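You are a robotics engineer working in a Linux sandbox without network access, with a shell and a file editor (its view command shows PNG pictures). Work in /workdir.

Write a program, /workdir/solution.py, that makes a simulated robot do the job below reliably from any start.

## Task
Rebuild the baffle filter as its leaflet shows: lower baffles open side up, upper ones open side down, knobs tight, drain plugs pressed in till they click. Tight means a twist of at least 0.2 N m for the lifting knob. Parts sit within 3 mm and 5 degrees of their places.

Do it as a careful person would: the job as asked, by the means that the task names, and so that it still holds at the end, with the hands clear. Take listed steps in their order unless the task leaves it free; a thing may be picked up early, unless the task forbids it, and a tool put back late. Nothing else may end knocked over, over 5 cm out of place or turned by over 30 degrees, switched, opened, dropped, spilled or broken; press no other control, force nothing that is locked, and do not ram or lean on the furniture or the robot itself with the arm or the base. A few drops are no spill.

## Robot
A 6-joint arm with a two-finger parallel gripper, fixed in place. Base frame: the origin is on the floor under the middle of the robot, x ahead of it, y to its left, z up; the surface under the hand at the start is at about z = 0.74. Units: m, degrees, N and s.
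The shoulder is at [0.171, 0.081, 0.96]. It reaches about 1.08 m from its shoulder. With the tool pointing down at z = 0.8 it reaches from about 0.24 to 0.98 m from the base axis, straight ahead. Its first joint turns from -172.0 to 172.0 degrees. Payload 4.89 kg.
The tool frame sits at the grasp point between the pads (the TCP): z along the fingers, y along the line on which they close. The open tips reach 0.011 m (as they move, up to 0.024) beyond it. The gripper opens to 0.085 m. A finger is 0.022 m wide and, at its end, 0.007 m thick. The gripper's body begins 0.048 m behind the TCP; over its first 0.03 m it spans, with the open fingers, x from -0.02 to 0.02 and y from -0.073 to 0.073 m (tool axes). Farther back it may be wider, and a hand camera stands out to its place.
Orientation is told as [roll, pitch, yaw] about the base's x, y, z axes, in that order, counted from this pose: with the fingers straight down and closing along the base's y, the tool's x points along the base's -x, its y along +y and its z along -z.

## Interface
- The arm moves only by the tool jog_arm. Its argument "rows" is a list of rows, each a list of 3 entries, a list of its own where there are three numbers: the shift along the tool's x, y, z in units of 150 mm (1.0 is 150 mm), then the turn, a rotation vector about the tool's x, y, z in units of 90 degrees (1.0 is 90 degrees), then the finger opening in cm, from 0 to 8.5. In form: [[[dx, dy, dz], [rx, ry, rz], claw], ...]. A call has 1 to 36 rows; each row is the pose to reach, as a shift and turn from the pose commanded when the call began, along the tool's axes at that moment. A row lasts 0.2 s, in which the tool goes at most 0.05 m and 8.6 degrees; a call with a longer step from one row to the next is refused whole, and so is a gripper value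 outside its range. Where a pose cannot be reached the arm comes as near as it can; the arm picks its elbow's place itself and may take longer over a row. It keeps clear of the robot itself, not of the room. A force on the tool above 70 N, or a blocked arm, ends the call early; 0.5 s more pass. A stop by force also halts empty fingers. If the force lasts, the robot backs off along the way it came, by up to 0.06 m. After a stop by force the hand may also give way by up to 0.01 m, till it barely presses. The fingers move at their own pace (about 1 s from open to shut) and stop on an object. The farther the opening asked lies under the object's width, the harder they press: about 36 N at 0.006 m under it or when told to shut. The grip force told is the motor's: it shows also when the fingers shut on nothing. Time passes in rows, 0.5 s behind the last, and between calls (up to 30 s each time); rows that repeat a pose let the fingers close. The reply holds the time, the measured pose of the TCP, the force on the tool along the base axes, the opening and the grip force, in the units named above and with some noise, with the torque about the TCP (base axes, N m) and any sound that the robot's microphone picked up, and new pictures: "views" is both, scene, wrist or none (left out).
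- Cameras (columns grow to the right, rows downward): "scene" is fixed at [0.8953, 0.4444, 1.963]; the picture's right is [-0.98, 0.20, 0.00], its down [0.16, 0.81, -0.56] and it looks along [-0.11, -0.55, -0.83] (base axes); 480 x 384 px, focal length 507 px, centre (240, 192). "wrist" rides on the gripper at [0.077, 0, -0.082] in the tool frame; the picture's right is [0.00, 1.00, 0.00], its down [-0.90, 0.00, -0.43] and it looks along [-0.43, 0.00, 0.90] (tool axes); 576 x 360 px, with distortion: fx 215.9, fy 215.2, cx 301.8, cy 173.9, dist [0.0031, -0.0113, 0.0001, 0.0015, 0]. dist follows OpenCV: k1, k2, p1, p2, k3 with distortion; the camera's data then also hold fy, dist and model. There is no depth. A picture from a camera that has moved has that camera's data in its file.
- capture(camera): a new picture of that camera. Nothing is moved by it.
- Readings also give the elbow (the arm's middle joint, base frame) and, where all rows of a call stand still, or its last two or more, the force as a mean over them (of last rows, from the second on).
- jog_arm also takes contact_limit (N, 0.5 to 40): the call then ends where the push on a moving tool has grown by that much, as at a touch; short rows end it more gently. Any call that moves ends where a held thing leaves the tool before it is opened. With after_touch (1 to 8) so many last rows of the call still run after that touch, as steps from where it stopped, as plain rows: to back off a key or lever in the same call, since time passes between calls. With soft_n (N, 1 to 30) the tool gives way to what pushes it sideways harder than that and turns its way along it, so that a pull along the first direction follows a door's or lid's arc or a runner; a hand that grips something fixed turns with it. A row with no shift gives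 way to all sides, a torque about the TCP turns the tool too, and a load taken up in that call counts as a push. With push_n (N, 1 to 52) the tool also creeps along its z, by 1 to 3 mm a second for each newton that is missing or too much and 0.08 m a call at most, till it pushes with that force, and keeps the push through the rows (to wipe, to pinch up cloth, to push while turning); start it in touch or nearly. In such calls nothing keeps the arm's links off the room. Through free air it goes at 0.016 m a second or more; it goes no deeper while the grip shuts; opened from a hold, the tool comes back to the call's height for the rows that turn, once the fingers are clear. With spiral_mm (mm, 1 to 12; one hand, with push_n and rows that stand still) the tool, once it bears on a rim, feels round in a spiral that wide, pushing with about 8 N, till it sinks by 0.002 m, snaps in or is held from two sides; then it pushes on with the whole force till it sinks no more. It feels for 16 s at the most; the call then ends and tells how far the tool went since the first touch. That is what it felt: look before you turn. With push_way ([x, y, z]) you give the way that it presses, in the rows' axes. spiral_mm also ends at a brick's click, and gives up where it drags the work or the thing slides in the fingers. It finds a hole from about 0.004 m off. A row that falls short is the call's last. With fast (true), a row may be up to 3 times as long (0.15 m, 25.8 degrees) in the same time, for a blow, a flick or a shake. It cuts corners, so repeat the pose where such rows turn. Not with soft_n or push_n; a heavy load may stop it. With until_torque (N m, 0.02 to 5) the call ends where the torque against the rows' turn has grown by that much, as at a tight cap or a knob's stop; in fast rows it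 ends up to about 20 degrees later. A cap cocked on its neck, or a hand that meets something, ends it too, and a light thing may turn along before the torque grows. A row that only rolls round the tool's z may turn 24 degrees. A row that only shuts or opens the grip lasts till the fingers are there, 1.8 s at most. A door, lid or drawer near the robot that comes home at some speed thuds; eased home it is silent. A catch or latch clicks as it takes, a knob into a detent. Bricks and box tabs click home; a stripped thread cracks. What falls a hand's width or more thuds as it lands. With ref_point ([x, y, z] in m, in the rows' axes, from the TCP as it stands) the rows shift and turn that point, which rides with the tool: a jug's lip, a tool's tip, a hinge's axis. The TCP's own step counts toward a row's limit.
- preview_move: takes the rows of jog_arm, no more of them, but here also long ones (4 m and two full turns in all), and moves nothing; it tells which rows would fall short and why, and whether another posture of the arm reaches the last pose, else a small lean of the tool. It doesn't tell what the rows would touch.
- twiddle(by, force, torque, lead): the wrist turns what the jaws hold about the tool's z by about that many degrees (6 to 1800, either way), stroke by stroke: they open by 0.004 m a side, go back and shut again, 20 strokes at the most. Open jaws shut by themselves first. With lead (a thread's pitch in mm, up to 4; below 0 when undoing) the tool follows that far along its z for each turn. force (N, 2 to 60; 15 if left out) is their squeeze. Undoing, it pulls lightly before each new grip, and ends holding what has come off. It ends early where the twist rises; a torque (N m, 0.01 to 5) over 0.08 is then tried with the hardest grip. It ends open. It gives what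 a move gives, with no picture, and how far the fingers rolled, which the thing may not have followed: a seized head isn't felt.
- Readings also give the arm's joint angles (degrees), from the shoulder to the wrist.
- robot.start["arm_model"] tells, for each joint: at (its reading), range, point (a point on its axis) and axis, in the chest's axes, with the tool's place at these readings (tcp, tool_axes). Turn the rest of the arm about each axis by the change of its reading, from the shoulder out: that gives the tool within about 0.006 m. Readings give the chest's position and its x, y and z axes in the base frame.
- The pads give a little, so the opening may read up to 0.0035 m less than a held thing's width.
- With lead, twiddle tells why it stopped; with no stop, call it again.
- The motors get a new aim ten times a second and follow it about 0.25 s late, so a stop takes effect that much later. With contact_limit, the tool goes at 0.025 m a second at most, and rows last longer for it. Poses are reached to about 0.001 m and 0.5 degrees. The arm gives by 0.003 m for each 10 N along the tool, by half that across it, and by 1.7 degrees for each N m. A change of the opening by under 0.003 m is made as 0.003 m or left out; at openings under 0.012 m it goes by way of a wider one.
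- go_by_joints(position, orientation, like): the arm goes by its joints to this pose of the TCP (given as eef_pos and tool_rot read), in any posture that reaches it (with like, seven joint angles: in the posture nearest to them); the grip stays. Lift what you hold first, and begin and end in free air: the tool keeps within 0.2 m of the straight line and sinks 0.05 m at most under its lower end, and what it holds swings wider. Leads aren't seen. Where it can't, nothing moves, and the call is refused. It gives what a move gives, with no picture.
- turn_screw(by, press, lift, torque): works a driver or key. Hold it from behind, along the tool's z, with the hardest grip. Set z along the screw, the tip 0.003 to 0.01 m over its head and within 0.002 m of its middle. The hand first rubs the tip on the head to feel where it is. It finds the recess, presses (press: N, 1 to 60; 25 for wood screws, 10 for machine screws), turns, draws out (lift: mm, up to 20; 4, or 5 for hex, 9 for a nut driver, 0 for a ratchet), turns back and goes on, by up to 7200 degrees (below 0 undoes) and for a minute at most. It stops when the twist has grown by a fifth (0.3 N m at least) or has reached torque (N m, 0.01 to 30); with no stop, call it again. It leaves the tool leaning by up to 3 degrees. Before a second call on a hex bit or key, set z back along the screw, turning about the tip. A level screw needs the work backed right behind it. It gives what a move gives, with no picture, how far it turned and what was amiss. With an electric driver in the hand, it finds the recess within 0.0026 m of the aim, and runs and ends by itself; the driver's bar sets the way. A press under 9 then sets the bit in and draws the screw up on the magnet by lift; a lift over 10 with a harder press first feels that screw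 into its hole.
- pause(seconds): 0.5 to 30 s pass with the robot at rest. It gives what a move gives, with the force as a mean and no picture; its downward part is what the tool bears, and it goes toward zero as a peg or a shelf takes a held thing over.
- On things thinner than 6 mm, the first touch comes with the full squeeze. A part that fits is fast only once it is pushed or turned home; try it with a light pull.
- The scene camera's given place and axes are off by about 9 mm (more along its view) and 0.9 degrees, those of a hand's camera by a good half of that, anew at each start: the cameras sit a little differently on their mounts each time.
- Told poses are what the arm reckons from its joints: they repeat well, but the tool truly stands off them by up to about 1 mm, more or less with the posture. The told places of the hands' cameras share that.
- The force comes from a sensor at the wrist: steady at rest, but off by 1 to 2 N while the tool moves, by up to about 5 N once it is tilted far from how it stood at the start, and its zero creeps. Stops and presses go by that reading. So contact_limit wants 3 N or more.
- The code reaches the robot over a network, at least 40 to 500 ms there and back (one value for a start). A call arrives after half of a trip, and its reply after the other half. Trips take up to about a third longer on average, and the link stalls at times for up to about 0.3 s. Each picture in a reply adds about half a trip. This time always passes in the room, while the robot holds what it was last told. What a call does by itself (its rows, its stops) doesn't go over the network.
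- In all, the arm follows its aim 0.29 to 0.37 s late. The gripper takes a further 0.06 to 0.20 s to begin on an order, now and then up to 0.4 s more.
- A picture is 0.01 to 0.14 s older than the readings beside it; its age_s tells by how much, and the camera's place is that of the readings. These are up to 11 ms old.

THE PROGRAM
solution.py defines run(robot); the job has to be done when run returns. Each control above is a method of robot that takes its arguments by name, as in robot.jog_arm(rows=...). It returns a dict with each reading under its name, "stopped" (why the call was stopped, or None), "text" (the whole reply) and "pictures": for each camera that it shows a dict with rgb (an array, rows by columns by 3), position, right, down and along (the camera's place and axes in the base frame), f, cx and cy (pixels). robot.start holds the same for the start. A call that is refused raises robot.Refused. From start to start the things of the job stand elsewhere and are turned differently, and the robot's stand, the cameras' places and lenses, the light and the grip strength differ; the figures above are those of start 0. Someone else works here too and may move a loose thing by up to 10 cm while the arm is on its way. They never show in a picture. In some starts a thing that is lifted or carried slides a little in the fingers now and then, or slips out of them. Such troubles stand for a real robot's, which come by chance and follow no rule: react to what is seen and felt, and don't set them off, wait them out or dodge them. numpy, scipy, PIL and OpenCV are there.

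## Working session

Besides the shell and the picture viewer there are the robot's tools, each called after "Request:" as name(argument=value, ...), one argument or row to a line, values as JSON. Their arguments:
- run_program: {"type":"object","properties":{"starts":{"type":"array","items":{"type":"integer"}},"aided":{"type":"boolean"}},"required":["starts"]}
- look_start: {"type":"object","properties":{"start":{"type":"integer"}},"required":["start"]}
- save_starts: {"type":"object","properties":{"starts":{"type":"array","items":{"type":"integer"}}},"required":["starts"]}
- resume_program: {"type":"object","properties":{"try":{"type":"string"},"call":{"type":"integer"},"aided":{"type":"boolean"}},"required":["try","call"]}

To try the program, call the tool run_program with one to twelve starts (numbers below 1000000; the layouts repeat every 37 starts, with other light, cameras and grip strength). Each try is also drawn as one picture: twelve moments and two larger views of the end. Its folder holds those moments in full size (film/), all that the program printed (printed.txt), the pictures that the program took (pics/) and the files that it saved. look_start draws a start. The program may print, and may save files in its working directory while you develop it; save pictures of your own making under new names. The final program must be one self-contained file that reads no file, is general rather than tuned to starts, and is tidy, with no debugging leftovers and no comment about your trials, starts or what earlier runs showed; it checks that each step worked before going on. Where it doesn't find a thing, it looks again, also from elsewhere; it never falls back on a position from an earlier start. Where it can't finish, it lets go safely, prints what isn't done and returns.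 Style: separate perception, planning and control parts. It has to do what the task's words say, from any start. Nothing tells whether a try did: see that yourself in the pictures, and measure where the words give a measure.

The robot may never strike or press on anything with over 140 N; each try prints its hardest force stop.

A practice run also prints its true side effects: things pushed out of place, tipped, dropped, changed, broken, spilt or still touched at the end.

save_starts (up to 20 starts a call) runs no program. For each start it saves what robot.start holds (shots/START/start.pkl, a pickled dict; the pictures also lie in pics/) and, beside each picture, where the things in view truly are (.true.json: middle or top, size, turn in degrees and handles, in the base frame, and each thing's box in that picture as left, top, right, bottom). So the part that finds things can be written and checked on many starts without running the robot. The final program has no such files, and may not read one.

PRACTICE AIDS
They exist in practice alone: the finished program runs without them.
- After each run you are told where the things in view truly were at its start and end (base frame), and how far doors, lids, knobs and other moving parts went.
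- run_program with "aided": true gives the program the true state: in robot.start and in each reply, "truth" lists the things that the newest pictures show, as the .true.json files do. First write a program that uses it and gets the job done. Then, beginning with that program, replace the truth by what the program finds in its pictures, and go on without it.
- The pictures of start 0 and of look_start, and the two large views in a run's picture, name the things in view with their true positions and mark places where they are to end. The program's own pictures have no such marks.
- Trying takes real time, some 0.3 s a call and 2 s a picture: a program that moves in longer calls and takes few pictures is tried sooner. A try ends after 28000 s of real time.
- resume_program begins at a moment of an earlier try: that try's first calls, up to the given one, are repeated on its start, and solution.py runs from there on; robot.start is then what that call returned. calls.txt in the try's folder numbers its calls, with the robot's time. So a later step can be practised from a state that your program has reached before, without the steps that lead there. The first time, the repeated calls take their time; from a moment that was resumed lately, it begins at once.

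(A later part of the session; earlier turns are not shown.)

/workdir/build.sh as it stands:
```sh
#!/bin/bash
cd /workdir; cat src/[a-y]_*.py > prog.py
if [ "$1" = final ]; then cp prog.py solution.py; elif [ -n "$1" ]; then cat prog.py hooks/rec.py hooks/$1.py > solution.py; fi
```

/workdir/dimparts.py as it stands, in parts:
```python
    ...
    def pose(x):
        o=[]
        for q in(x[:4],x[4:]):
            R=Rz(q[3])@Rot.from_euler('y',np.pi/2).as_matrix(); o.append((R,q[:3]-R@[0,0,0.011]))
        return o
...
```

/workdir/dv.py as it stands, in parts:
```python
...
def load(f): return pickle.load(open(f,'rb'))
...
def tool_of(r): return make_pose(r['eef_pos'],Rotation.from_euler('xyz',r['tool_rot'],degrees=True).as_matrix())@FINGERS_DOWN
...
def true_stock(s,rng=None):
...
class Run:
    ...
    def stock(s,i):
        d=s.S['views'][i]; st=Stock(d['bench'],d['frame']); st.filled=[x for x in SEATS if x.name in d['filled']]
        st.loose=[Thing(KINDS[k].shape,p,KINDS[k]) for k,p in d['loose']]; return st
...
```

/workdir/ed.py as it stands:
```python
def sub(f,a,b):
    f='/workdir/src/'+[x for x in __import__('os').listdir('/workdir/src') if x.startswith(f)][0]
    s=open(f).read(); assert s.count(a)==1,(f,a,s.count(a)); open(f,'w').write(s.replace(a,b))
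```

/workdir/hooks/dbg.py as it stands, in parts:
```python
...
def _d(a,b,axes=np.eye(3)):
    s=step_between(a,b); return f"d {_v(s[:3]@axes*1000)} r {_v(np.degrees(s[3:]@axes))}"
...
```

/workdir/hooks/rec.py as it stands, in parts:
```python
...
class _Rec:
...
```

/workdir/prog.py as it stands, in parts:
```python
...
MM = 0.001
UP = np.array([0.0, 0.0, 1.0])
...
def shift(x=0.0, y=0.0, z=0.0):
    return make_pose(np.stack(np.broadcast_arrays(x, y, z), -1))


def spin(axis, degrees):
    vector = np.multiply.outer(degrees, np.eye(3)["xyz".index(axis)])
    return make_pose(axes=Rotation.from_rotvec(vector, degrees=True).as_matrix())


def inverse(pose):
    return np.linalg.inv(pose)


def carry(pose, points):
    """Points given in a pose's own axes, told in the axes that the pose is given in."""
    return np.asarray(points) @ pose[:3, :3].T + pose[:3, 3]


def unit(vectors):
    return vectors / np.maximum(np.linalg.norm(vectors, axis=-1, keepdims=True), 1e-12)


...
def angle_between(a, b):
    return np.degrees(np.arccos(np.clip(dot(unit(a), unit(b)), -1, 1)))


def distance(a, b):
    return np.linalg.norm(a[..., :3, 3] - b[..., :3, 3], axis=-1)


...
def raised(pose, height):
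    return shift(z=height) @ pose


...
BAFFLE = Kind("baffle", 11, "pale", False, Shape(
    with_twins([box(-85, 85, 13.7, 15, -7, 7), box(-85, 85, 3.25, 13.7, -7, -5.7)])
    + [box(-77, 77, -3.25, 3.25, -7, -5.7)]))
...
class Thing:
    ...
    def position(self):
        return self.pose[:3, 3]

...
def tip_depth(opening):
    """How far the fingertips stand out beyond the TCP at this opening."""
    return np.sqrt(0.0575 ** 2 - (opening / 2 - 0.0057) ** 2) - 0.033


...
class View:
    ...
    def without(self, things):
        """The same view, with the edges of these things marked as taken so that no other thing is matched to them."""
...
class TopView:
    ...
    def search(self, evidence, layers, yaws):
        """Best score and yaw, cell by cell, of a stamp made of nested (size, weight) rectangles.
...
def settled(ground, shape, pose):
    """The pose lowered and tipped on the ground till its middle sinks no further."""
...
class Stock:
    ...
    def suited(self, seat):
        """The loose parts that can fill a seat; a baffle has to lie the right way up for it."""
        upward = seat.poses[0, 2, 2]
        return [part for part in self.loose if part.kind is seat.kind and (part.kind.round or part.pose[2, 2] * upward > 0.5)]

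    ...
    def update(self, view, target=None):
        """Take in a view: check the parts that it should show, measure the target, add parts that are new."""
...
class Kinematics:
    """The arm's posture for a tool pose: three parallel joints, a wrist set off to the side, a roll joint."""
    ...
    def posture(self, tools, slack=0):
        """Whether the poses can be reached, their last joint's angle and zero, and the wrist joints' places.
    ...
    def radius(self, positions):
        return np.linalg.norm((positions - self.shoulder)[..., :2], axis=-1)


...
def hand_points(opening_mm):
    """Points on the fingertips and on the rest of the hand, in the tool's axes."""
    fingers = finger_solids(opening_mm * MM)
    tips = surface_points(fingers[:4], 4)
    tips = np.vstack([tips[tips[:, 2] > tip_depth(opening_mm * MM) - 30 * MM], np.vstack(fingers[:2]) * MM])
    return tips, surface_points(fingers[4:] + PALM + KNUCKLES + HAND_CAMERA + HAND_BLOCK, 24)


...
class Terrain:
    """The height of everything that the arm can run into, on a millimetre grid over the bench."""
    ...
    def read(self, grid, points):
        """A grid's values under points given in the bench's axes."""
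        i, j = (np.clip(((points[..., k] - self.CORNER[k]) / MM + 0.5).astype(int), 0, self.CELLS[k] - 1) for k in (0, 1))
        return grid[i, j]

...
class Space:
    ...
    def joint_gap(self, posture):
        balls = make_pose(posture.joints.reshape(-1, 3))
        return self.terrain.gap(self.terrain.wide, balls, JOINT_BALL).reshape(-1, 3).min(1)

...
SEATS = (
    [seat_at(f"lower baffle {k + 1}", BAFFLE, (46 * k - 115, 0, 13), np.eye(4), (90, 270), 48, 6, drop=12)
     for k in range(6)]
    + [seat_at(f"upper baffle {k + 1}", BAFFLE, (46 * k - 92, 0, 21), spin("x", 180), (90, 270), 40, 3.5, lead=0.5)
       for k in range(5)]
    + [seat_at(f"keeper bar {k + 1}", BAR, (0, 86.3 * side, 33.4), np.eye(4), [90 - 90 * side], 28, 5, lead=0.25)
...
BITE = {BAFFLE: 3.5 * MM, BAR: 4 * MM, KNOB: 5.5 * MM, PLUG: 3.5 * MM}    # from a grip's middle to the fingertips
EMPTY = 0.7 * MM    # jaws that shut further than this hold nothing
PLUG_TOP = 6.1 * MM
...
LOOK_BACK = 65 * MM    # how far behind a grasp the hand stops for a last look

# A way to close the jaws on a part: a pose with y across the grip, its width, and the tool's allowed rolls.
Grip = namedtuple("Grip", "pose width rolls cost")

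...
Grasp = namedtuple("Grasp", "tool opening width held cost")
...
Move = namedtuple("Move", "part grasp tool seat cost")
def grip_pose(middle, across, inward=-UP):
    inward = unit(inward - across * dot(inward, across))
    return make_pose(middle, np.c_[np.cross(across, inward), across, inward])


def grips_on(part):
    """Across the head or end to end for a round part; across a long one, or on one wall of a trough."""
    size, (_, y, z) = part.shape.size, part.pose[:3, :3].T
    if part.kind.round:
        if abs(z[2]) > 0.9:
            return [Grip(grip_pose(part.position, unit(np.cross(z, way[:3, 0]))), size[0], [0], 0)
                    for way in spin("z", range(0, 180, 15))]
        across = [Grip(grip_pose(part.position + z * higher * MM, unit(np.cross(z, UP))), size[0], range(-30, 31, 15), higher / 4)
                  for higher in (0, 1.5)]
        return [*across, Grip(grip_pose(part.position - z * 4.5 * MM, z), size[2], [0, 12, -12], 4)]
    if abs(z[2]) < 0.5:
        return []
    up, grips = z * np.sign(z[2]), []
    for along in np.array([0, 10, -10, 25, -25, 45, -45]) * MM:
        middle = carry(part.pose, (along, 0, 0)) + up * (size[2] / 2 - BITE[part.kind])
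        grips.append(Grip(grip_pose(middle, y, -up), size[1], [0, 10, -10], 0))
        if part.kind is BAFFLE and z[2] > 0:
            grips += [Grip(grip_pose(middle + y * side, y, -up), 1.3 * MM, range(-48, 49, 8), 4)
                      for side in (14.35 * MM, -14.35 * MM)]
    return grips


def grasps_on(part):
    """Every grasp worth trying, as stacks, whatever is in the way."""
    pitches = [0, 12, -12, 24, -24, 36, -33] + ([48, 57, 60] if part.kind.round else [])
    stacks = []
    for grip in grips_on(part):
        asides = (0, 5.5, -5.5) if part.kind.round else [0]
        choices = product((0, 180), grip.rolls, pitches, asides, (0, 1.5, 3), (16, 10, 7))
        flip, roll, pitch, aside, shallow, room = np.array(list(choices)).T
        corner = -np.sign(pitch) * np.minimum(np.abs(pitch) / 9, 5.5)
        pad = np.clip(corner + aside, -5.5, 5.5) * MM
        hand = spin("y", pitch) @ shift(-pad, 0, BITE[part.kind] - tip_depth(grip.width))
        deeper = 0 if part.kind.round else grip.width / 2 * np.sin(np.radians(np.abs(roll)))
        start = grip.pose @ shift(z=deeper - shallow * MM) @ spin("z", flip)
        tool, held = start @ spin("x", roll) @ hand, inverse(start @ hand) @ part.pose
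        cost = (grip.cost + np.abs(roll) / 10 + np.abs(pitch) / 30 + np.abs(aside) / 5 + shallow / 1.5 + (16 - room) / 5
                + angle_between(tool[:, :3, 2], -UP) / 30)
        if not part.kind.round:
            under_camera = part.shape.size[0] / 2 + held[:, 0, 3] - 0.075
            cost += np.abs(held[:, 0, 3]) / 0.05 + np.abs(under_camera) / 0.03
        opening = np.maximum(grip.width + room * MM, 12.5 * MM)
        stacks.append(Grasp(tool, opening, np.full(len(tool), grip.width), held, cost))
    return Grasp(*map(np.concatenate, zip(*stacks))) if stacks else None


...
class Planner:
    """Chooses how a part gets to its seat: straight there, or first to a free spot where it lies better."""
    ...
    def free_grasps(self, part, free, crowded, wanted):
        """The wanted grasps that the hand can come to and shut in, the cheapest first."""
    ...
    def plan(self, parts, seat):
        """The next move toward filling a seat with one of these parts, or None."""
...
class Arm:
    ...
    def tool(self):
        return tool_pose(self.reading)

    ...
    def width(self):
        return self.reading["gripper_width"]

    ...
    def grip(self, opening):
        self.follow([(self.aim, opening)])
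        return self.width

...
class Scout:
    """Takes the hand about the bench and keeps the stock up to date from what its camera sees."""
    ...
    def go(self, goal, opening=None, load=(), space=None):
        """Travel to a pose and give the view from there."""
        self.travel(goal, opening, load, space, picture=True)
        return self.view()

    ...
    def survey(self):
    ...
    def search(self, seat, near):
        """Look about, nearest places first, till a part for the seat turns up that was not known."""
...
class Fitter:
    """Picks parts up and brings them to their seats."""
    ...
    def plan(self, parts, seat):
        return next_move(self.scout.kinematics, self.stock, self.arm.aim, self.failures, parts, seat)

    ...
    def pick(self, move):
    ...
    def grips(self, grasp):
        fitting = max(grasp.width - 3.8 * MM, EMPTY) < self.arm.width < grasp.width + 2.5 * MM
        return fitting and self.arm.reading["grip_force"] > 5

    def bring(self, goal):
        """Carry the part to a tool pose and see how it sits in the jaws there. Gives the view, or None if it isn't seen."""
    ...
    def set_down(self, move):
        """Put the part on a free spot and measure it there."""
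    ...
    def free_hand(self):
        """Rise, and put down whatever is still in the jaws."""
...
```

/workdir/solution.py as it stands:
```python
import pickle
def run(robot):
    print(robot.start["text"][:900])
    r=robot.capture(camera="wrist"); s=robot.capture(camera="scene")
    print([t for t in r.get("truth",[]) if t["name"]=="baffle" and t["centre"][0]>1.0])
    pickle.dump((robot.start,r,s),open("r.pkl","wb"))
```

```bash
cd /workdir && export OMP_NUM_THREADS=1; cat hooks/rec.py; python3 - <<'E'
from dv import *
import re
rows=[]
for t in sorted(glob.glob('runs/0[23]*/trace.txt')):
    lines=open(t).read().splitlines()
    for i,l in enumerate(lines):
        m=re.search(r'approach (\S+ \S+ \d) baffle\[(.*?)\]/(\d+) (STAGE )?lean (\d+)>(\d+) w1\+(\d+) cost (\S+)',l)
        if m:
            nxt=[x for x in lines[i+1:i+8]]
            pk=[x for x in nxt if ' pick ' in x][:1]
            fe=[x for x in nxt if ' feel ' in x][:1]
            after=[x for x in nxt if 'left the' in x or 'RAISED' in x][:1]
            print(t[5:-10],m.group(2),'tilt',m.group(3),m.group(4) or '','lean',m.group(5),m.group(6),'room',m.group(7),'c',m.group(8),'|',fe and fe[0].split(' feel ')[1][:26],'|',pk and pk[0].split(' pick ')[1][:40],'|',after and after[0][10:70] or '')
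E
```

```text
# ---- development recorder ----
import pickle as _pk, time as _tm
class _Rec:
    def __init__(s,robot): s._r=robot; s.start=robot.start; s.Refused=robot.Refused; s.n=0; s.f=open('log.pkl','wb'); _pk.dump(('start',{},robot.start),s.f)
    def __getattr__(s,name):
        fn=getattr(s._r,name)
        def call(**kw):
            r=fn(**kw); s.n+=1; _pk.dump((name,kw,r),s.f); s.f.flush(); return r
        return call
020_start145 1026, -336, 758 tilt 9  lean 21 12 room 16 c 10.4 | False left 0.6,-0.1,0.2 F  | w 1.9 d 0.5,0,0 r 0,0,0 | 
021_start125 873, 497, 753 tilt 27  lean 5 0 room 16 c 8.9 | False left 0.7,0.4,0.7 F 0 | w 2.1 d -0.4,0,-0.7 r 0,0,0 | 
021_start140 1057, -251, 755 tilt 8  lean 26 0 room 16 c 9.7 | False left -0.3,0.5,-0.1 F | w 2.1 d 0.4,0,-0.1 r 0,0,0 | 
022_start148 1094, -265, 757 tilt 0  lean 40 0 room 16 c 12.0 | False left -0.2,0.5,0.4 F  | w 1.9 d 0.4,0,-0.5 r 0,0,0 | 
022_start150 1048, -338, 753 tilt 13 STAGE  lean 35 36 room 16 c 12.1 | False left 0.1,0.3,1.1 F - | w 2.0 d 0.9,0,-0.8 r 0,0,0 | 
022_start152 1093, -192, 751 tilt 9  lean 33 12 room 16 c 11.4 | False left -0.3,0.5,0 F -0 | w 2.0 d 0.5,0,-0.1 r 0,0,0 | 
022_start169 1067, -226, 757 tilt 3  lean 22 12 room 16 c 10.5 | False left 1.0,-0.1,0.4 F  | w 2.0 d -0.6,0,0 r 0,0,0 | 
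022_start175 1001, -361, 757 tilt 0  lean 15 12 room 16 c 8.3 | False left 0,-0.1,0.3 F -0 | w 2.0 d 0,0,-0.3 r 0,0,0 | 
028_start223 943, -357, 756 tilt 10  lean 8 0 room 16 c 8.3 | False left 0.1,0.7,-0.4 F  | w 2.0 d 0.6,0,0.4 r 0,0,0 | 
028_start225 1027, -334, 757 tilt 1  lean 25 0 room 16 c 9.9 | False left 0.2,0.2,0.6 F 0 | w 1.9 d 0.3,0,-0.5 r 0,0,0 | 
028_start236 873, 498, 753 tilt 27  lean 5 0 room 16 c 8.9 | False left -0.1,-0.2,-0.3  | w 1.9 d 0.2,0,0.2 r 0,0,0 | 
028_start248 879, 523, 752 tilt 19  lean 13 0 room 16 c 8.3 | False left -0.3,-0.3,0.2 F | w 1.9 d -0.2,0,-0.2 r 0,0,0 | 
028_start256 1027, -336, 758 tilt 5  lean 18 12 room 16 c 10.4 | False left 0,0.6,-0.2 F -1 | w 2.0 d 0.2,0,0.1 r 0,0,0 | 
029_start222 1095, -264, 757 tilt 0  lean 40 0 room 16 c 11.0 | False left 0.5,0.6,-0.1 F  | w 2.1 d 0.8,0,0.2 r 0,0,0 | 
029_start224 1048, -339, 753 tilt 13 STAGE  lean 32 33 room 16 c 11.5 | False left 0,0,-0.3 F 0.1, | w 2.0 d 0.2,0,0.2 r 0,0,0 | 
029_start226 1082, -216, 758 tilt 1  lean 33 0 room 16 c 10.9 | False left -0.2,0.5,-0.2 F | RAISED Setback the jaws missed the baffl | k RAISED Setback the jaws missed the baffle
029_start226 1097, -194, 755 tilt 3  lean 37 0 room 16 c 10.7 | False left -0.7,0.8,-0.1 F | RAISED Setback the jaws missed the baffl | k RAISED Setback the jaws missed the baffle
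029_start226 1099, -197, 752 tilt 3  lean 39 12 room 16 c 11.6 | False left 0.2,-0.6,0.1 F  | RAISED Setback the jaws missed the baffl | k RAISED Setback the jaws missed the baffle
029_start251 1057, -253, 755 tilt 8  lean 26 0 room 16 c 9.7 | False left 0.5,0.3,0.3 F - | w 2.1 d 0.5,0,-0.1 r 0,0,0 | 
030_start259 1094, -264, 757 tilt 0  lean 40 0 room 16 c 11.0 | False left -0.2,0.7,-0.2 F | w 1.9 d 0.6,0,-0.2 r 0,0,0 | 
030_start263 1091, -194, 757 tilt 4  lean 36 0 room 16 c 9.8 | False left -0.1,0.1,0.5 F  | w 1.9 d 0,0,-0.4 r 0,0,0 | 
030_start280 1066, -226, 757 tilt 0  lean 20 12 room 16 c 10.5 | False left 0.7,-0.9,0.4 F  | w 2.1 d 0.2,0,-0.1 r 0,0,0 | 
031_start260 943, -357, 756 tilt 10  lean 8 0 room 16 c 8.3 | False left 0.3,0,-0.1 F -0 | w 2.0 d 0.1,0,0.1 r 0,0,0 | 
031_start261 1048, -339, 753 tilt 13 STAGE  lean 32 33 room 16 c 11.5 | False left -1.3,0.5,0.5 F  | w 2.0 d 0.4,0,-1.0 r 0,0,0 | 
031_start262 1029, -335, 757 tilt 0  lean 24 0 room 16 c 8.9 | False left 0.3,-0.7,0.6 F  | w 2.1 d -0.5,0,-0.3 r 0,0,0 | 
032_start273 873, 497, 753 tilt 27  lean 5 0 room 16 c 8.9 | False left 0.2,0.3,0 F 0.5 | w 2.0 d -0.3,0,0 r 0,0,0 | 
032_start285 879, 522, 748 tilt 11  lean 19 0 room 16 c 6.1 | True left 4.0,2.0,-10.9 F  | RAISED Setback the fingers met something | k RAISED Setback the fingers met something beside the baffle
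032_start288 1057, -251, 755 tilt 8  lean 26 0 room 16 c 9.7 | False left 0.2,0.4,-0.2 F  | w 2.0 d 0.4,0,0.3 r 0,0,0 | 
032_start293 1026, -336, 758 tilt 2  lean 15 12 room 16 c 9.3 | False left -0.3,0,-0.2 F - | w 2.1 d -0.3,0,0.2 r 0,0,0 | 
034_start296 1094, -264, 757 tilt 0  lean 40 0 room 16 c 11.0 | False left -0.2,-0.4,0 F 0 | w 2.0 d -0.4,0,0 r 0,0,0 | 
```

```bash
cd /workdir && export OMP_NUM_THREADS=1 OPENBLAS_NUM_THREADS=1; python3 replay.py 034_start296; cat > t26.py <<'E'
from dv import *
R=Run('034_start296'); ks=sorted(R.S['views']); st=R.stock(59); kin=Kinematics(R.L[0][2]); start=tool_of(R.L[59][2])
part=[p for p in st.loose if p.kind is BAFFLE and p.position[0]>1.05][0]; print(part.position,angle_between(part.pose[:3,2],UP))
for margin in (1,0,-1.5):
    P=Planner(kin,st,start,(),margin); m=P.plan([part],SEATS[5])
    print('margin',margin,m and (m.seat and m.seat.name,m.cost))
    n=0
    for g in P.free_grasps(part,P.without(part),P.crowded,lambda h:np.ones(len(h),bool)):
        tip=carry(inverse(part.pose)@g.tool,(0,0,tip_depth(g.width)))*1000
        print('  ',tip.round(1),'open',round(g.opening*1000,1),'lean',angle_between(g.tool[:3,2],-UP).round(0),'cost',g.cost.round(1)); n+=1
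        if n>8: break
E
python3 t26.py
```

```text
lower baffle 1: the baffle cannot be seated as it is held
The filter is rebuilt.
034_start296 73 74 29
[ 1.0933 -0.2633  0.757 ] 0.0024817049952210657
margin 1 None
margin 0 None
margin -1.5 ('lower baffle 6', np.float64(10.972480474292304))
   [10.  12.1  1.9] open 17.3 lean 40.0 cost 10.6
   [ 0.  12.1  1.9] open 17.3 lean 40.0 cost 10.8
   [-10.   12.1   1.9] open 17.3 lean 40.0 cost 11.3
   [-10.   12.1   1.9] open 17.3 lean 40.0 cost 11.4
   [25.  12.1  1.9] open 17.3 lean 40.0 cost 11.4
   [ 0.  12.1  1.9] open 17.3 lean 40.0 cost 11.5
   [10.  12.1  3.4] open 17.3 lean 40.0 cost 11.6
   [-0.  12.1  3.4] open 17.3 lean 40.0 cost 11.8
   [10.  12.1  1.9] open 17.3 lean 40.0 cost 12.1
```

```bash
cd /workdir && export OMP_NUM_THREADS=1 OPENBLAS_NUM_THREADS=1; cat >> t26.py <<'E'
print()
P=Planner(kin,st,start,(),1); ev=grasps_on(part); ok=kin.posture(ev.tool).reachable
T=P.crowded.terrain; seen=set()
for i in np.argsort(ev.cost):
    if not ok[i]: continue
    t=ev.tool[i]; tip=carry(inverse(part.pose)@t,(0,0,tip_depth(ev.width[i])))*1000
    key=(tuple(tip[1:].round(1)),round(ev.opening[i]*1000),round(angle_between(t[:3,2],-UP)))
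    if key in seen or abs(tip[0])>12: continue
    seen.add(key); tp,bp=hand_points(round(ev.opening[i]/MM))
    print(tip.round(1),key[1:],ev.cost[i].round(1),'tips',(T.gap(T.tight,t[None],tp)*1000).round(1),'raw',(T.gap(T.heights,t[None],tp)*1000).round(1),'bulk',(T.gap(T.wide,t[None],bp)*1000).round(1),'joint',(P.crowded.joint_gap(kin.posture(t[None]))*1000).round(1),kin.posture(raised(t,.04),slack=1).reachable)
    if len(seen)>22: break
E
python3 t26.py | tail -24
```

```text
[-10.   12.1   0.4] (17, 40) 9.5 tips [-3.] raw [-3.] bulk [18.3] joint [67.] True
[-8.  12.3  0.7] (17, 41) 10.0 tips [-4.5] raw [-4.5] bulk [15.6] joint [53.] True
[10.  12.1  1.9] (17, 40) 10.5 tips [-1.5] raw [-1.5] bulk [19.8] joint [58.6] True
[-6.1 13.   1.5] (17, 46) 10.6 tips [-14.5] raw [-5.4] bulk [12.] joint [36.5] True
[-10.   11.7   0.7] (17, 48) 10.6 tips [-4.3] raw [-4.3] bulk [10.5] joint [30.3] True
[-10.   12.1   0.4] (12, 40) 10.7 tips [-10.6] raw [-1.5] bulk [19.8] joint [67.] True
[-8.  12.3  2.2] (17, 41) 11.0 tips [-3.] raw [-3.] bulk [17.1] joint [54.5] True
[-5.  13.7  2.4] (17, 50) 11.1 tips [-14.8] raw [-5.6] bulk [-18.7] joint [2.9] True
[ 8.  12.   0.9] (17, 49) 11.1 tips [-14.] raw [-5.6] bulk [8.2] joint [39.4] True
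[-8.  12.3  0.7] (12, 41) 11.2 tips [-12.3] raw [-2.9] bulk [17.1] joint [53.] True
[-10.   12.1   3.4] (17, 40) 11.5 tips [-0.] raw [-0.] bulk [21.3] joint [70.] True
[-6.1 13.   3. ] (17, 46) 11.6 tips [-13.] raw [-3.9] bulk [13.5] joint [38.] True
[-10.   11.7   2.2] (17, 48) 11.6 tips [-2.8] raw [-2.8] bulk [12.] joint [31.8] True
[-6.1 12.8  1.6] (17, 52) 11.6 tips [-14.8] raw [-14.8] bulk [5.1] joint [10.7] True
[10.  12.1  1.9] (12, 40) 11.7 tips [-9.1] raw [0.] bulk [21.3] joint [58.6] True
[-6.1 13.   1.5] (12, 46) 11.8 tips [-13.] raw [-13.] bulk [13.6] joint [36.5] True
[-10.   11.7   0.7] (12, 48) 11.8 tips [-11.9] raw [-10.9] bulk [12.3] joint [30.3] True
[-8.  12.3  3.7] (17, 41) 12.0 tips [-1.5] raw [-1.5] bulk [18.6] joint [56.] True
[-5.  13.7  2.4] (17, 56) 12.1 tips [-15.] raw [-15.] bulk [-12.6] joint [-29.7] True
[ 8.  12.   2.4] (17, 49) 12.1 tips [-12.5] raw [-4.1] bulk [9.7] joint [40.9] True
[-5.  13.7  3.9] (17, 50) 12.1 tips [-13.3] raw [-4.1] bulk [-17.2] joint [4.4] True
[ 5.3 14.   2.7] (17, 57) 12.2 tips [-15.] raw [-15.] bulk [1.3] joint [-34.1] True
[-8.  12.3  2.2] (12, 41) 12.2 tips [-10.8] raw [-1.4] bulk [18.6] joint [54.5] True
```

```bash
cd /workdir && (cat hooks/dbg.py; cat <<'E'
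_C=[None]
def grasps_on(part):
    roll,D,off,op=_C[0]; size,(_,y,z)=part.shape.size,part.pose[:3,:3].T; T=[];H=[];C=[]
    for along in (0,10,-10):
        for side in (1,-1):
            for flip in (0,180):
                tip=carry(part.pose,(along*MM,side*(14.35-off)*MM,(7-D)*MM))
                base=grip_pose(tip,y*side,-z)   # y points outward
                t=base@spin('x',roll)@spin('z',flip)@shift(z=-tip_depth(1.3*MM))
                assert t[:3,2]@y*side<0
                b0=grip_pose(carry(part.pose,(along*MM,side*14.35*MM,(7-D)*MM)),y*side,-z)@spin('z',flip)@shift(z=-tip_depth(1.3*MM))
                T.append(t); H.append(inverse(b0)@part.pose); C.append(abs(along)/10)
    n=len(T); return Grasp(np.array(T),np.full(n,op*MM),np.full(n,1.3*MM),np.array(H),np.array(C,float))
_go=grasps_on
def run(robot):
    _R[0]=robot=_Rec(robot); sc=Scout(robot); sc.survey(); f=Fitter(sc); st=sc.stock; arm=sc.arm; _LIM[0]=999
    def grasp(part):
        P=Planner(sc.kinematics,st,arm.aim,(),-1.7)
        return next(P.free_grasps(part,P.without(part),P.crowded,lambda h:np.ones(len(h),bool)),None)
    for rep in range(4):
        for c in _CONFIGS:
            _C[0]=c
            parts=[p for p in sorted(st.suited(SEATS[0]),key=lambda p:abs(sc.kinematics.radius(p.position)-.7)) if grasp(p)]
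            if not parts: print(c,'no grasp'); continue
            p=parts[0]
            try:
                g=grasp(p); st.update(sc.go(g.tool@shift(z=-LOOK_BACK),g.opening),p); g=grasp(p)
                if g is None: print(c,'lost'); continue
                if distance(g.tool@shift(z=-LOOK_BACK),arm.aim)>.02: sc.go(g.tool@shift(z=-LOOK_BACK),g.opening)
                before=p.pose; f.last_seen[BAFFLE]=p.position
                f.pick(Move(p,g,None,None,0)); z=arm.tool[2,3]-g.tool[2,3]; h=f.held.pose
                up=raised(before@inverse(g.held),.05)
                v=f.bring(up); print(c,'ok' if v else 'LOST',f'dz {z*1000:.1f} held {_d(h,f.held.pose)}')
                f.set_down(Move(p,g,before@inverse(g.held),None,0))
            except (Setback,Interrupted) as e:
                print(c,e); f.free_hand()
_CONFIGS=[(40,3.6,2.25,17.3),(40,5.1,2.25,17.3),(40,3.6,0,12.5),(40,5,0,12.5),(40,6.2,0,12.5)]
E
) > hooks/wall.py && ./build.sh wall
```

```text
(no output)
```

Request:
run_program(
  starts=[305],
)

```text
start 305: the program ran to its end; ended at 381 s after 154 calls; force stops 0; side effects: none; picture: runs/041_start305/film.png
truly, at the start (base frame, m): baffle middle [0.764, -0.064, 0.757], turned -45.0 degrees; baffle middle [0.806, -0.106, 0.757], turned -45.0 degrees; baffle middle [0.849, -0.148, 0.757], turned -45.0 degrees; baffle middle [0.891, -0.191, 0.757], turned -45.0 degrees; baffle middle [0.933, -0.233, 0.757], turned -45.0 degrees; baffle middle [0.976, -0.276, 0.757], turned -45.0 degrees; baffle middle [0.339, -0.488, 0.757], turned 135.0 degrees; baffle middle [0.382, -0.53, 0.757], turned 135.0 degrees; baffle middle [0.424, -0.573, 0.757], turned 135.0 degrees; baffle middle [0.467, -0.615, 0.757], turned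 135.0 degrees; baffle middle [0.509, -0.658, 0.757], turned 135.0 degrees; keeper bar middle [0.717, -0.441, 0.755], turned -135.0 degrees; keeper bar middle [0.761, -0.485, 0.755], turned 45.0 degrees; lifting knob middle [0.626, -0.576, 0.763], turned 5.0 degrees; lifting knob middle [0.525, -0.782, 0.753], turned -85.0 degrees; drain plug middle [0.372, -0.678, 0.758], turned 69.0 degrees
truly, at the end (base frame, m): baffle middle [0.785, -0.084, 0.757], turned -44.0 degrees; baffle middle [0.806, -0.106, 0.757], turned -44.0 degrees; baffle middle [0.849, -0.148, 0.757], turned -45.0 degrees; baffle middle [0.891, -0.191, 0.757], turned -45.0 degrees; baffle middle [0.933, -0.233, 0.757], turned -45.0 degrees; baffle middle [0.976, -0.276, 0.757], turned -45.0 degrees; baffle middle [0.339, -0.488, 0.757], turned 135.0 degrees; baffle middle [0.382, -0.53, 0.757], turned 135.0 degrees; baffle middle [0.424, -0.573, 0.757], turned 135.0 degrees; baffle middle [0.467, -0.615, 0.757], turned 135.0 degrees; baffle middle [0.509, -0.658, 0.757], turned 135.0 degrees; keeper bar middle [0.717, -0.441, 0.755], turned -135.0 degrees; keeper bar middle [0.761, -0.485, 0.755], turned 45.0 degrees; lifting knob middle [0.626, -0.576, 0.763], turned 5.0 degrees; lifting knob middle [0.525, -0.782, 0.753], turned -85.0 degrees; filter frame middle [0.611, -0.335, 0.775], turned -135.0 degrees
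(40, 3.6, 2.25, 17.3) ok dz -0.4 held d 0.2,0,1.7 r 0,-0.3,0
(40, 5.1, 2.25, 17.3) ok dz -0.2 held d 0.2,0,0.4 r 0,-0.5,0
(40, 3.6, 0, 12.5) the jaws missed the baffle
(40, 5, 0, 12.5) ok dz -0.3 held d -0.2,0,1.5 r 0,0,0
(40, 6.2, 0, 12.5) ok dz -0.1 held d 0.2,0,2.4 r 0,-0.7,0
(40, 3.6, 2.25, 17.3) ok dz -0.5 held d -0.4,0,2.0 r 0,-0.4,0
(40, 5.1, 2.25, 17.3) ok dz 0.0 held d -0.1,0,0.5 r 0,-0.8,0
(40, 3.6, 0, 12.5) ok dz -0.7 held d 0.2,0,1.7 r 0,-0.2,0
(40, 5, 0, 12.5) ok dz 0.1 held d 0.1,0,1.7 r 0,0,0
(40, 6.2, 0, 12.5) ok dz -0.1 held d -0.1,0,2.4 r 0,-0.7,0
(40, 3.6, 2.25, 17.3) the jaws missed the baffle
(40, 5.1, 2.25, 17.3) the jaws missed the baffle
(40, 3.6, 0, 12.5) the jaws missed the baffle
(40, 5, 0, 12.5) ok dz -0.2 held d -0.1,0,0 r 0,-0.6,0
(40, 6.2, 0, 12.5) ok dz -0.4 held d 0.9,0,0.9 r 0,-0.9,0
(40, 3.6, 2.25, 17.3) the jaws missed the baffle
(40, 5.1, 2.25, 17.3) ok dz -0.3 held d 0.2,0,2.0 r 0,-1.1,0
(40, 3.6, 0, 12.5) the jaws missed the baffle
(40, 5, 0, 12.5) ok dz -0.2 held d -0.2,0,2.3 r 0,0,0
(40, 6.2, 0, 12.5) the fingers met something beside the baffle
```

```bash
cd /workdir && export OMP_NUM_THREADS=1 OPENBLAS_NUM_THREADS=1; python3 - <<'E'
from ed import sub
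sub('h_','''# A way to close the jaws on a part: a pose with y across the grip, its width, and the tool's allowed rolls.
Grip = namedtuple("Grip", "pose width rolls cost")''','''# A way to close the jaws on a part: a pose with y across the grip, its width, how far the fingertips reach
# beyond that pose, and the rolls about it that the tool may have.
Grip = namedtuple("Grip", "pose width bite rolls cost")''')
sub('h_','''    size, (_, y, z) = part.shape.size, part.pose[:3, :3].T
    if part.kind.round:
        if abs(z[2]) > 0.9:
            return [Grip(grip_pose(part.position, unit(np.cross(z, way[:3, 0]))), size[0], [0], 0)
                    for way in spin("z", range(0, 180, 15))]
        across = [Grip(grip_pose(part.position + z * higher * MM, unit(np.cross(z, UP))), size[0], range(-30, 31, 15), higher / 4)
                  for higher in (0, 1.5)]
        return [*across, Grip(grip_pose(part.position - z * 4.5 * MM, z), size[2], [0, 12, -12], 4)]
''','''    size, bite, (_, y, z) = part.shape.size, BITE[part.kind], part.pose[:3, :3].T
    if part.kind.round:
        if abs(z[2]) > 0.9:
            return [Grip(grip_pose(part.position, unit(np.cross(z, way[:3, 0]))), size[0], bite, [0], 0)
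                    for way in spin("z", range(0, 180, 15))]
        sideways = unit(np.cross(z, UP))
        across = [Grip(grip_pose(part.position + z * higher * MM, sideways), size[0], bite, range(-30, 31, 15), higher / 4)
                  for higher in (0, 1.5)]
        return [*across, Grip(grip_pose(part.position - z * 4.5 * MM, z), size[2], bite, [0, 12, -12], 4)]
''')
sub('h_','''        middle = carry(part.pose, (along, 0, 0)) + up * (size[2] / 2 - BITE[part.kind])
        grips.append(Grip(grip_pose(middle, y, -up), size[1], [0, 10, -10], 0))
        if part.kind is BAFFLE and z[2] > 0:
            grips += [Grip(grip_pose(middle + y * side, y, -up), 1.3 * MM, range(-48, 49, 8), 4)
                      for side in (14.35 * MM, -14.35 * MM)]
''','''        top = carry(part.pose, (along, 0, 0)) + up * size[2] / 2
        grips.append(Grip(grip_pose(top - up * bite, y, -up), size[1], bite, [0, 10, -10], 0))
        if part.kind is BAFFLE and z[2] > 0:
            grips += [Grip(grip_pose(top - up * WALL_BITE + y * side, y, -up), 1.3 * MM, 0, range(-64, 65, 8), 4)
                      for side in (14.35 * MM, -14.35 * MM)]
''')
sub('h_','shift(-pad, 0, BITE[part.kind] - tip_depth(grip.width))','shift(-pad, 0, grip.bite - tip_depth(grip.width))')
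sub('h_','''EMPTY = 0.7''','''WALL_BITE = 7.5 * MM    # a trough's wall springs out of leaning jaws that do not reach well down it
EMPTY = 0.7''')
E
./build.sh; cat > t26.py <<'E'
from dv import *
R=Run('034_start296'); st=R.stock(59); kin=Kinematics(R.L[0][2]); start=tool_of(R.L[59][2])
part=[p for p in st.loose if p.kind is BAFFLE and p.position[0]>1.05][0]
def show():
  print(part.position,angle_between(part.pose[:3,2],UP))
  for margin in (1,0,-1.5):
    t0=time.time(); P=Planner(kin,st,start,(),margin); m=P.plan([part],SEATS[5])
    if m:
        g=m.grasp; tip=carry(inverse(part.pose)@g.tool,(0,0,tip_depth(g.width)))*1000
        print(' margin',margin,m.seat and m.seat.name,m.cost.round(1),tip.round(1),'open',round(g.opening*1000,1),'lean',angle_between(g.tool[:3,2],-UP).round(0),round(time.time()-t0,1))
    else: print(' margin',margin,None,round(time.time()-t0,1))
show()
p0=part.pose.copy(); g=Terrain(st.bench,[st.frame])
for d in (.006,.012,.02,.03,.045):
    part.pose=settled(g,BAFFLE.shape,shift(d*.91,-d*.41)@p0); show()
E
python3 t26.py
```

```text
[ 1.0933 -0.2633  0.757 ] 0.0024817049952210657
 margin 1 None 0.5
 margin 0 lower baffle 6 13.2 [10.  14.3  2.1] open 12.5 lean 40.0 0.1
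 margin -1.5 lower baffle 6 12.0 [10.  14.3  2.1] open 17.3 lean 40.0 0.1
[ 1.0987 -0.2658  0.7565] 13.195189567869923
 margin 1 None 0.3
 margin 0 lower baffle 6 16.5 [46.3 14.6  2.1] open 17.3 lean 46.0 0.1
 margin -1.5 lower baffle 6 14.1 [-8.7 14.6  2.2] open 17.3 lean 39.0 0.1
[ 1.1042 -0.2682  0.7555] 11.157745441025297
 margin 1 None 0.3
 margin 0 None 0.3
 margin -1.5 lower baffle 6 14.6 [25.  14.3  2. ] open 17.3 lean 46.0 0.1
[ 1.1115 -0.2715  0.7544] 10.138621378000716
 margin 1 None 0.2
 margin 0 None 0.2
 margin -1.5 None 0.2
[ 1.1206 -0.2756  0.7534] 8.739567935526301
 margin 1 None 0.2
 margin 0 None 0.2
 margin -1.5 lower baffle 6 16.1 [-23.7  14.6   2.1] open 17.3 lean 50.0 0.1
[ 1.1342 -0.2817  0.7522] 7.520632500893409
 margin 1 None 0.2
 margin 0 None 0.2
 margin -1.5 None 0.2
```

```bash
cd /workdir && export OMP_NUM_THREADS=1 OPENBLAS_NUM_THREADS=1; N=1 python3 mkresume.py 034_start296 59 && tail -3 solution.py | cut -c1-100
```

```text
    except (Stuck,Setback,Interrupted) as e: print('stuck',e)
    sc.arm.lift(0.08)
_SEATS=[1]
```

Request:
resume_program(
  try="033_start296",
  call=61,
)

```text
start 296: the program ran to its end; ended at 689 s after 132 calls; force stops 0; side effects: none; picture: runs/042_start296/film.png
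truly, at the start (base frame, m): baffle middle [0.875, -0.009, 0.757], turned 143.0 degrees; baffle middle [0.851, -0.121, 0.757], turned 130.0 degrees; baffle middle [0.923, -0.139, 0.757], turned 128.0 degrees; baffle middle [0.962, -0.191, 0.757], turned -45.0 degrees; baffle middle [1.004, -0.233, 0.757], turned -45.0 degrees; baffle middle [1.095, -0.264, 0.757], turned -24.0 degrees; baffle middle [0.41, -0.488, 0.757], turned 135.0 degrees; baffle middle [0.453, -0.53, 0.757], turned 135.0 degrees; baffle middle [0.495, -0.573, 0.757], turned 135.0 degrees; baffle middle [0.537, -0.615, 0.757], turned 135.0 degrees; baffle middle [0.58, -0.658, 0.757], turned 135.0 degrees; keeper bar middle [0.788, -0.441, 0.755], turned -135.0 degrees; keeper bar middle [0.832, -0.485, 0.755], turned 45.0 degrees; lifting knob middle [0.674, -0.646, 0.763], turned -135.0 degrees; lifting knob middle [0.637, -0.682, 0.763], turned -135.0 degrees; drain plug middle [0.434, -0.713, 0.758], turned 143.0 degrees
truly, at the end (base frame, m): baffle middle [0.633, -0.384, 0.763], turned 45.0 degrees; baffle middle [0.6, -0.417, 0.763], turned 45.0 degrees; baffle middle [0.666, -0.352, 0.763], turned 45.0 degrees; baffle middle [0.697, -0.318, 0.763], turned -135.0 degrees; baffle middle [0.731, -0.287, 0.763], turned -135.0 degrees; baffle middle [1.107, -0.27, 0.755], turned -27.0 degrees; baffle middle [0.41, -0.488, 0.757], turned 135.0 degrees; baffle middle [0.453, -0.53, 0.757], turned 135.0 degrees; baffle middle [0.495, -0.573, 0.757], turned 135.0 degrees; baffle middle [0.537, -0.615, 0.757], turned 135.0 degrees; baffle middle [0.58, -0.658, 0.757], turned 135.0 degrees; keeper bar middle [0.788, -0.441, 0.755], turned -135.0 degrees; keeper bar middle [0.832, -0.485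, 0.755], turned 45.0 degrees; lifting knob middle [0.674, -0.646, 0.763], turned -135.0 degrees; lifting knob middle [0.637, -0.682, 0.763], turned -135.0 degrees; drain plug middle [0.434, -0.713, 0.758], turned 143.0 degrees
lower baffle 6: the jaws missed the baffle
lower baffle 6: the baffle cannot be taken
lower baffle 6: no baffle is found that the hand can take
lower baffle 6: no baffle is found that the hand can take
lower baffle 6: no baffle is found that the hand can take
lower baffle 6: no baffle is found that the hand can take
lower baffle 6: no baffle is found that the hand can take
lower baffle 6: no baffle is found that the hand can take
lower baffle 6: no baffle is found that the hand can take
lower baffle 6: no baffle is found that the hand can take
stuck dev limit
```

```bash
cd /workdir && cut -c1-150 runs/042_start296/trace.txt | head -50
```

```text
3/196 approach lower baffle 6 baffle[1106, -269, 755]/12 lean 53>0 w1+16 cost 17.4
4/204 feel False left 0,-0.1,0 F -1.6,1.2,-0.2
7/209 pick RAISED Setback the jaws missed the baffle
12/226 approach RAISED Setback the baffle cannot be taken
27/291 search keeper[832, -485, 755]/0 keeper[787, -441, 755]/0 knob[674, -645, 768]/0 baffle[538, -615, 757]/180 baffle[495, -573, 757]/180 baffle[41
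41/346 search keeper[832, -485, 755]/0 keeper[787, -441, 755]/0 knob[674, -645, 768]/0 baffle[538, -614, 757]/180 baffle[495, -572, 757]/180 baffle[41
54/395 jog the arm fell short
54/395 search keeper[832, -485, 755]/0 keeper[787, -441, 755]/0 knob[674, -645, 768]/0 baffle[536, -616, 757]/180 baffle[495, -574, 757]/180 baffle[41
55/397 jog the arm fell short
68/444 search keeper[832, -485, 755]/0 keeper[787, -441, 755]/0 knob[674, -645, 768]/0 baffle[537, -614, 757]/180 baffle[496, -573, 757]/180 baffle[41
84/510 search keeper[832, -485, 755]/0 keeper[787, -441, 755]/0 knob[674, -645, 768]/0 baffle[537, -614, 757]/180 baffle[495, -572, 757]/180 baffle[41
102/573 jog the arm fell short
102/573 search keeper[832, -485, 755]/0 keeper[787, -441, 755]/0 knob[674, -645, 768]/0 baffle[537, -615, 757]/180 baffle[494, -573, 757]/180 baffle[4
103/575 jog the arm fell short
115/624 jog the arm fell short
115/624 search keeper[832, -485, 755]/0 keeper[787, -441, 755]/0 knob[674, -645, 768]/0 baffle[538, -615, 757]/180 baffle[494, -572, 757]/180 baffle[4
116/626 jog the arm fell short
131/687 jog the arm fell short
131/687 search keeper[832, -485, 755]/0 keeper[787, -441, 755]/0 knob[674, -645, 768]/0 baffle[537, -614, 757]/180 baffle[495, -573, 757]/180 baffle[4
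```

```bash
cd /workdir && cp final_v1.py solution.py && md5sum solution.py && diff <(cat src/[a-y]_*.py) final_v1.py | head -70; ls runs | tail -3
```

```text
3d5cb45997983807144eadb0101d801a  solution.py
1422d1421
< WALL_BITE = 7.5 * MM    # a trough's wall springs out of leaning jaws that do not reach well down it
1429,1431c1428,1429
< # A way to close the jaws on a part: a pose with y across the grip, its width, how far the fingertips reach
< # beyond that pose, and the rolls about it that the tool may have.
< Grip = namedtuple("Grip", "pose width bite rolls cost")
---
> # A way to close the jaws on a part: a pose with y across the grip, its width, and the tool's allowed rolls.
> Grip = namedtuple("Grip", "pose width rolls cost")
1447c1445
<     size, bite, (_, y, z) = part.shape.size, BITE[part.kind], part.pose[:3, :3].T
---
>     size, (_, y, z) = part.shape.size, part.pose[:3, :3].T
1450c1448
<             return [Grip(grip_pose(part.position, unit(np.cross(z, way[:3, 0]))), size[0], bite, [0], 0)
---
>             return [Grip(grip_pose(part.position, unit(np.cross(z, way[:3, 0]))), size[0], [0], 0)
1452,1453c1450
<         sideways = unit(np.cross(z, UP))
<         across = [Grip(grip_pose(part.position + z * higher * MM, sideways), size[0], bite, range(-30, 31, 15), higher / 4)
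---
>         across = [Grip(grip_pose(part.position + z * higher * MM, unit(np.cross(z, UP))), size[0], range(-30, 31, 15), higher / 4)
1455c1452
<         return [*across, Grip(grip_pose(part.position - z * 4.5 * MM, z), size[2], bite, [0, 12, -12], 4)]
---
>         return [*across, Grip(grip_pose(part.position - z * 4.5 * MM, z), size[2], [0, 12, -12], 4)]
1460,1461c1457,1458
<         top = carry(part.pose, (along, 0, 0)) + up * size[2] / 2
<         grips.append(Grip(grip_pose(top - up * bite, y, -up), size[1], bite, [0, 10, -10], 0))
---
>         middle = carry(part.pose, (along, 0, 0)) + up * (size[2] / 2 - BITE[part.kind])
>         grips.append(Grip(grip_pose(middle, y, -up), size[1], [0, 10, -10], 0))
1463c1460
<             grips += [Grip(grip_pose(top - up * WALL_BITE + y * side, y, -up), 1.3 * MM, 0, range(-64, 65, 8), 4)
---
>             grips += [Grip(grip_pose(middle + y * side, y, -up), 1.3 * MM, range(-48, 49, 8), 4)
1478c1475
<         hand = spin("y", pitch) @ shift(-pad, 0, grip.bite - tip_depth(grip.width))
---
>         hand = spin("y", pitch) @ shift(-pad, 0, BITE[part.kind] - tip_depth(grip.width))
040_start296
041_start305
042_start296
```

```bash
cd /workdir && export OMP_NUM_THREADS=1 OPENBLAS_NUM_THREADS=1; sed -i 's/range(-64, 65, 8), 4)/range(-56, 57, 8), 4)/' src/h_moves.py; ./build.sh; cat > t27.py <<'E'
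from dv import *
import importlib.util
for s in range(37):
    S0=load(f'shots/{s}/start.pkl'); kin=Kinematics(S0); st=true_stock(s); start=tool_of(S0)
    for seat in SEATS[:6]:
        t0=time.time()
        for margin in (1,0,-1.5):
            m=Planner(kin,st,start,(),margin).plan(st.suited(seat),seat)
            if m: break
        if m is None: print(s,seat.name,'NONE'); break
        g=m.grasp
        if g.width<.005:
            rel=inverse(m.part.pose)@g.tool; tip=carry(rel,(0,0,tip_depth(g.width)))*1000
            print(s,seat.name[-1],m.part.position.round(3),'tilt',angle_between(m.part.pose[:3,2],UP).round(0),'m',margin,'stage' if m.seat is None else '','tip',tip.round(1),'open',round(g.opening*1000,1),'roll',np.degrees(np.arcsin(rel[2,1])).round(0),'lean',angle_between(g.tool[:3,2],-UP).round(0),round(time.time()-t0,1))
        st.loose.remove(m.part); st.filled.append(seat); start=m.tool
E
python3 t27.py
```

```text
0 6 [ 1.095 -0.264  0.757] tilt 0.0 m 0  tip [10.  14.3  2.1] open 12.5 roll 40.0 lean 40.0 0.4
1 6 [ 0.943 -0.357  0.756] tilt 10.0 m 1  tip [25.  14.3  0.8] open 17.3 roll 16.0 lean 8.0 0.1
2 6 [ 1.048 -0.339  0.753] tilt 13.0 m 1  tip [ 43.7 -14.5   0.9] open 17.3 roll 32.0 lean 22.0 0.1
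3 6 [ 1.027 -0.334  0.757] tilt 0.0 m 1  tip [10.  14.3  2.2] open 17.3 roll 24.0 lean 24.0 0.1
4 6 [ 1.091 -0.194  0.757] tilt 0.0 m 1  tip [46.3 14.5 -0.6] open 17.3 roll 32.0 lean 34.0 0.1
14 6 [0.873 0.497 0.753] tilt 27.0 m 1  tip [ 25.  -14.4  -0.8] open 17.3 roll -32.0 lean 5.0 0.1
21 6 [ 1.066 -0.227  0.757] tilt 0.0 m 1  tip [ 43.7 -14.4   1.1] open 17.3 roll -16.0 lean 20.0 0.1
26 6 [0.88  0.521 0.752] tilt 19.0 m 1  tip [10.  14.3 -0.8] open 17.3 roll 32.0 lean 13.0 0.1
29 6 [ 1.056 -0.252  0.755] tilt 9.0 m 1  tip [-25.  -14.4   0.7] open 17.3 roll 32.0 lean 25.0 0.1
34 6 [ 1.027 -0.335  0.757] tilt 0.0 m 1  tip [-23.7  14.4   1.1] open 17.3 roll -16.0 lean 20.0 0.1
```

```bash
cd /workdir && python3 - <<'E'
from PIL import Image,ImageDraw
import glob
fs=sorted(glob.glob('runs/033_start306/pics/*_wrist.png'))
print([f[-13:-10] for f in fs[:50]])
fs=fs[20:40]
W=Image.new('RGB',(4*384,5*240))
for i,f in enumerate(fs):
    m=Image.open(f).convert('RGB').resize((384,240)); ImageDraw.Draw(m).text((3,3),f[-13:-10],fill=(255,255,0)); W.paste(m,((i%4)*384,(i//4)*240))
W.save('v/a.png')
E
```

```text
['000', '001', '002', '004', '005', '007', '008', '010', '011', '016', '021', '022', '027', '032', '033', '038', '043', '044', '049', '054', '055', '059', '063', '069', '070', '078', '079', '081', '088', '089', '091', '092', '099', '100', '102', '103', '104', '106', '109', '114', '115', '119', '122', '123', '127', '132', '133', '136', '141', '142']
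```

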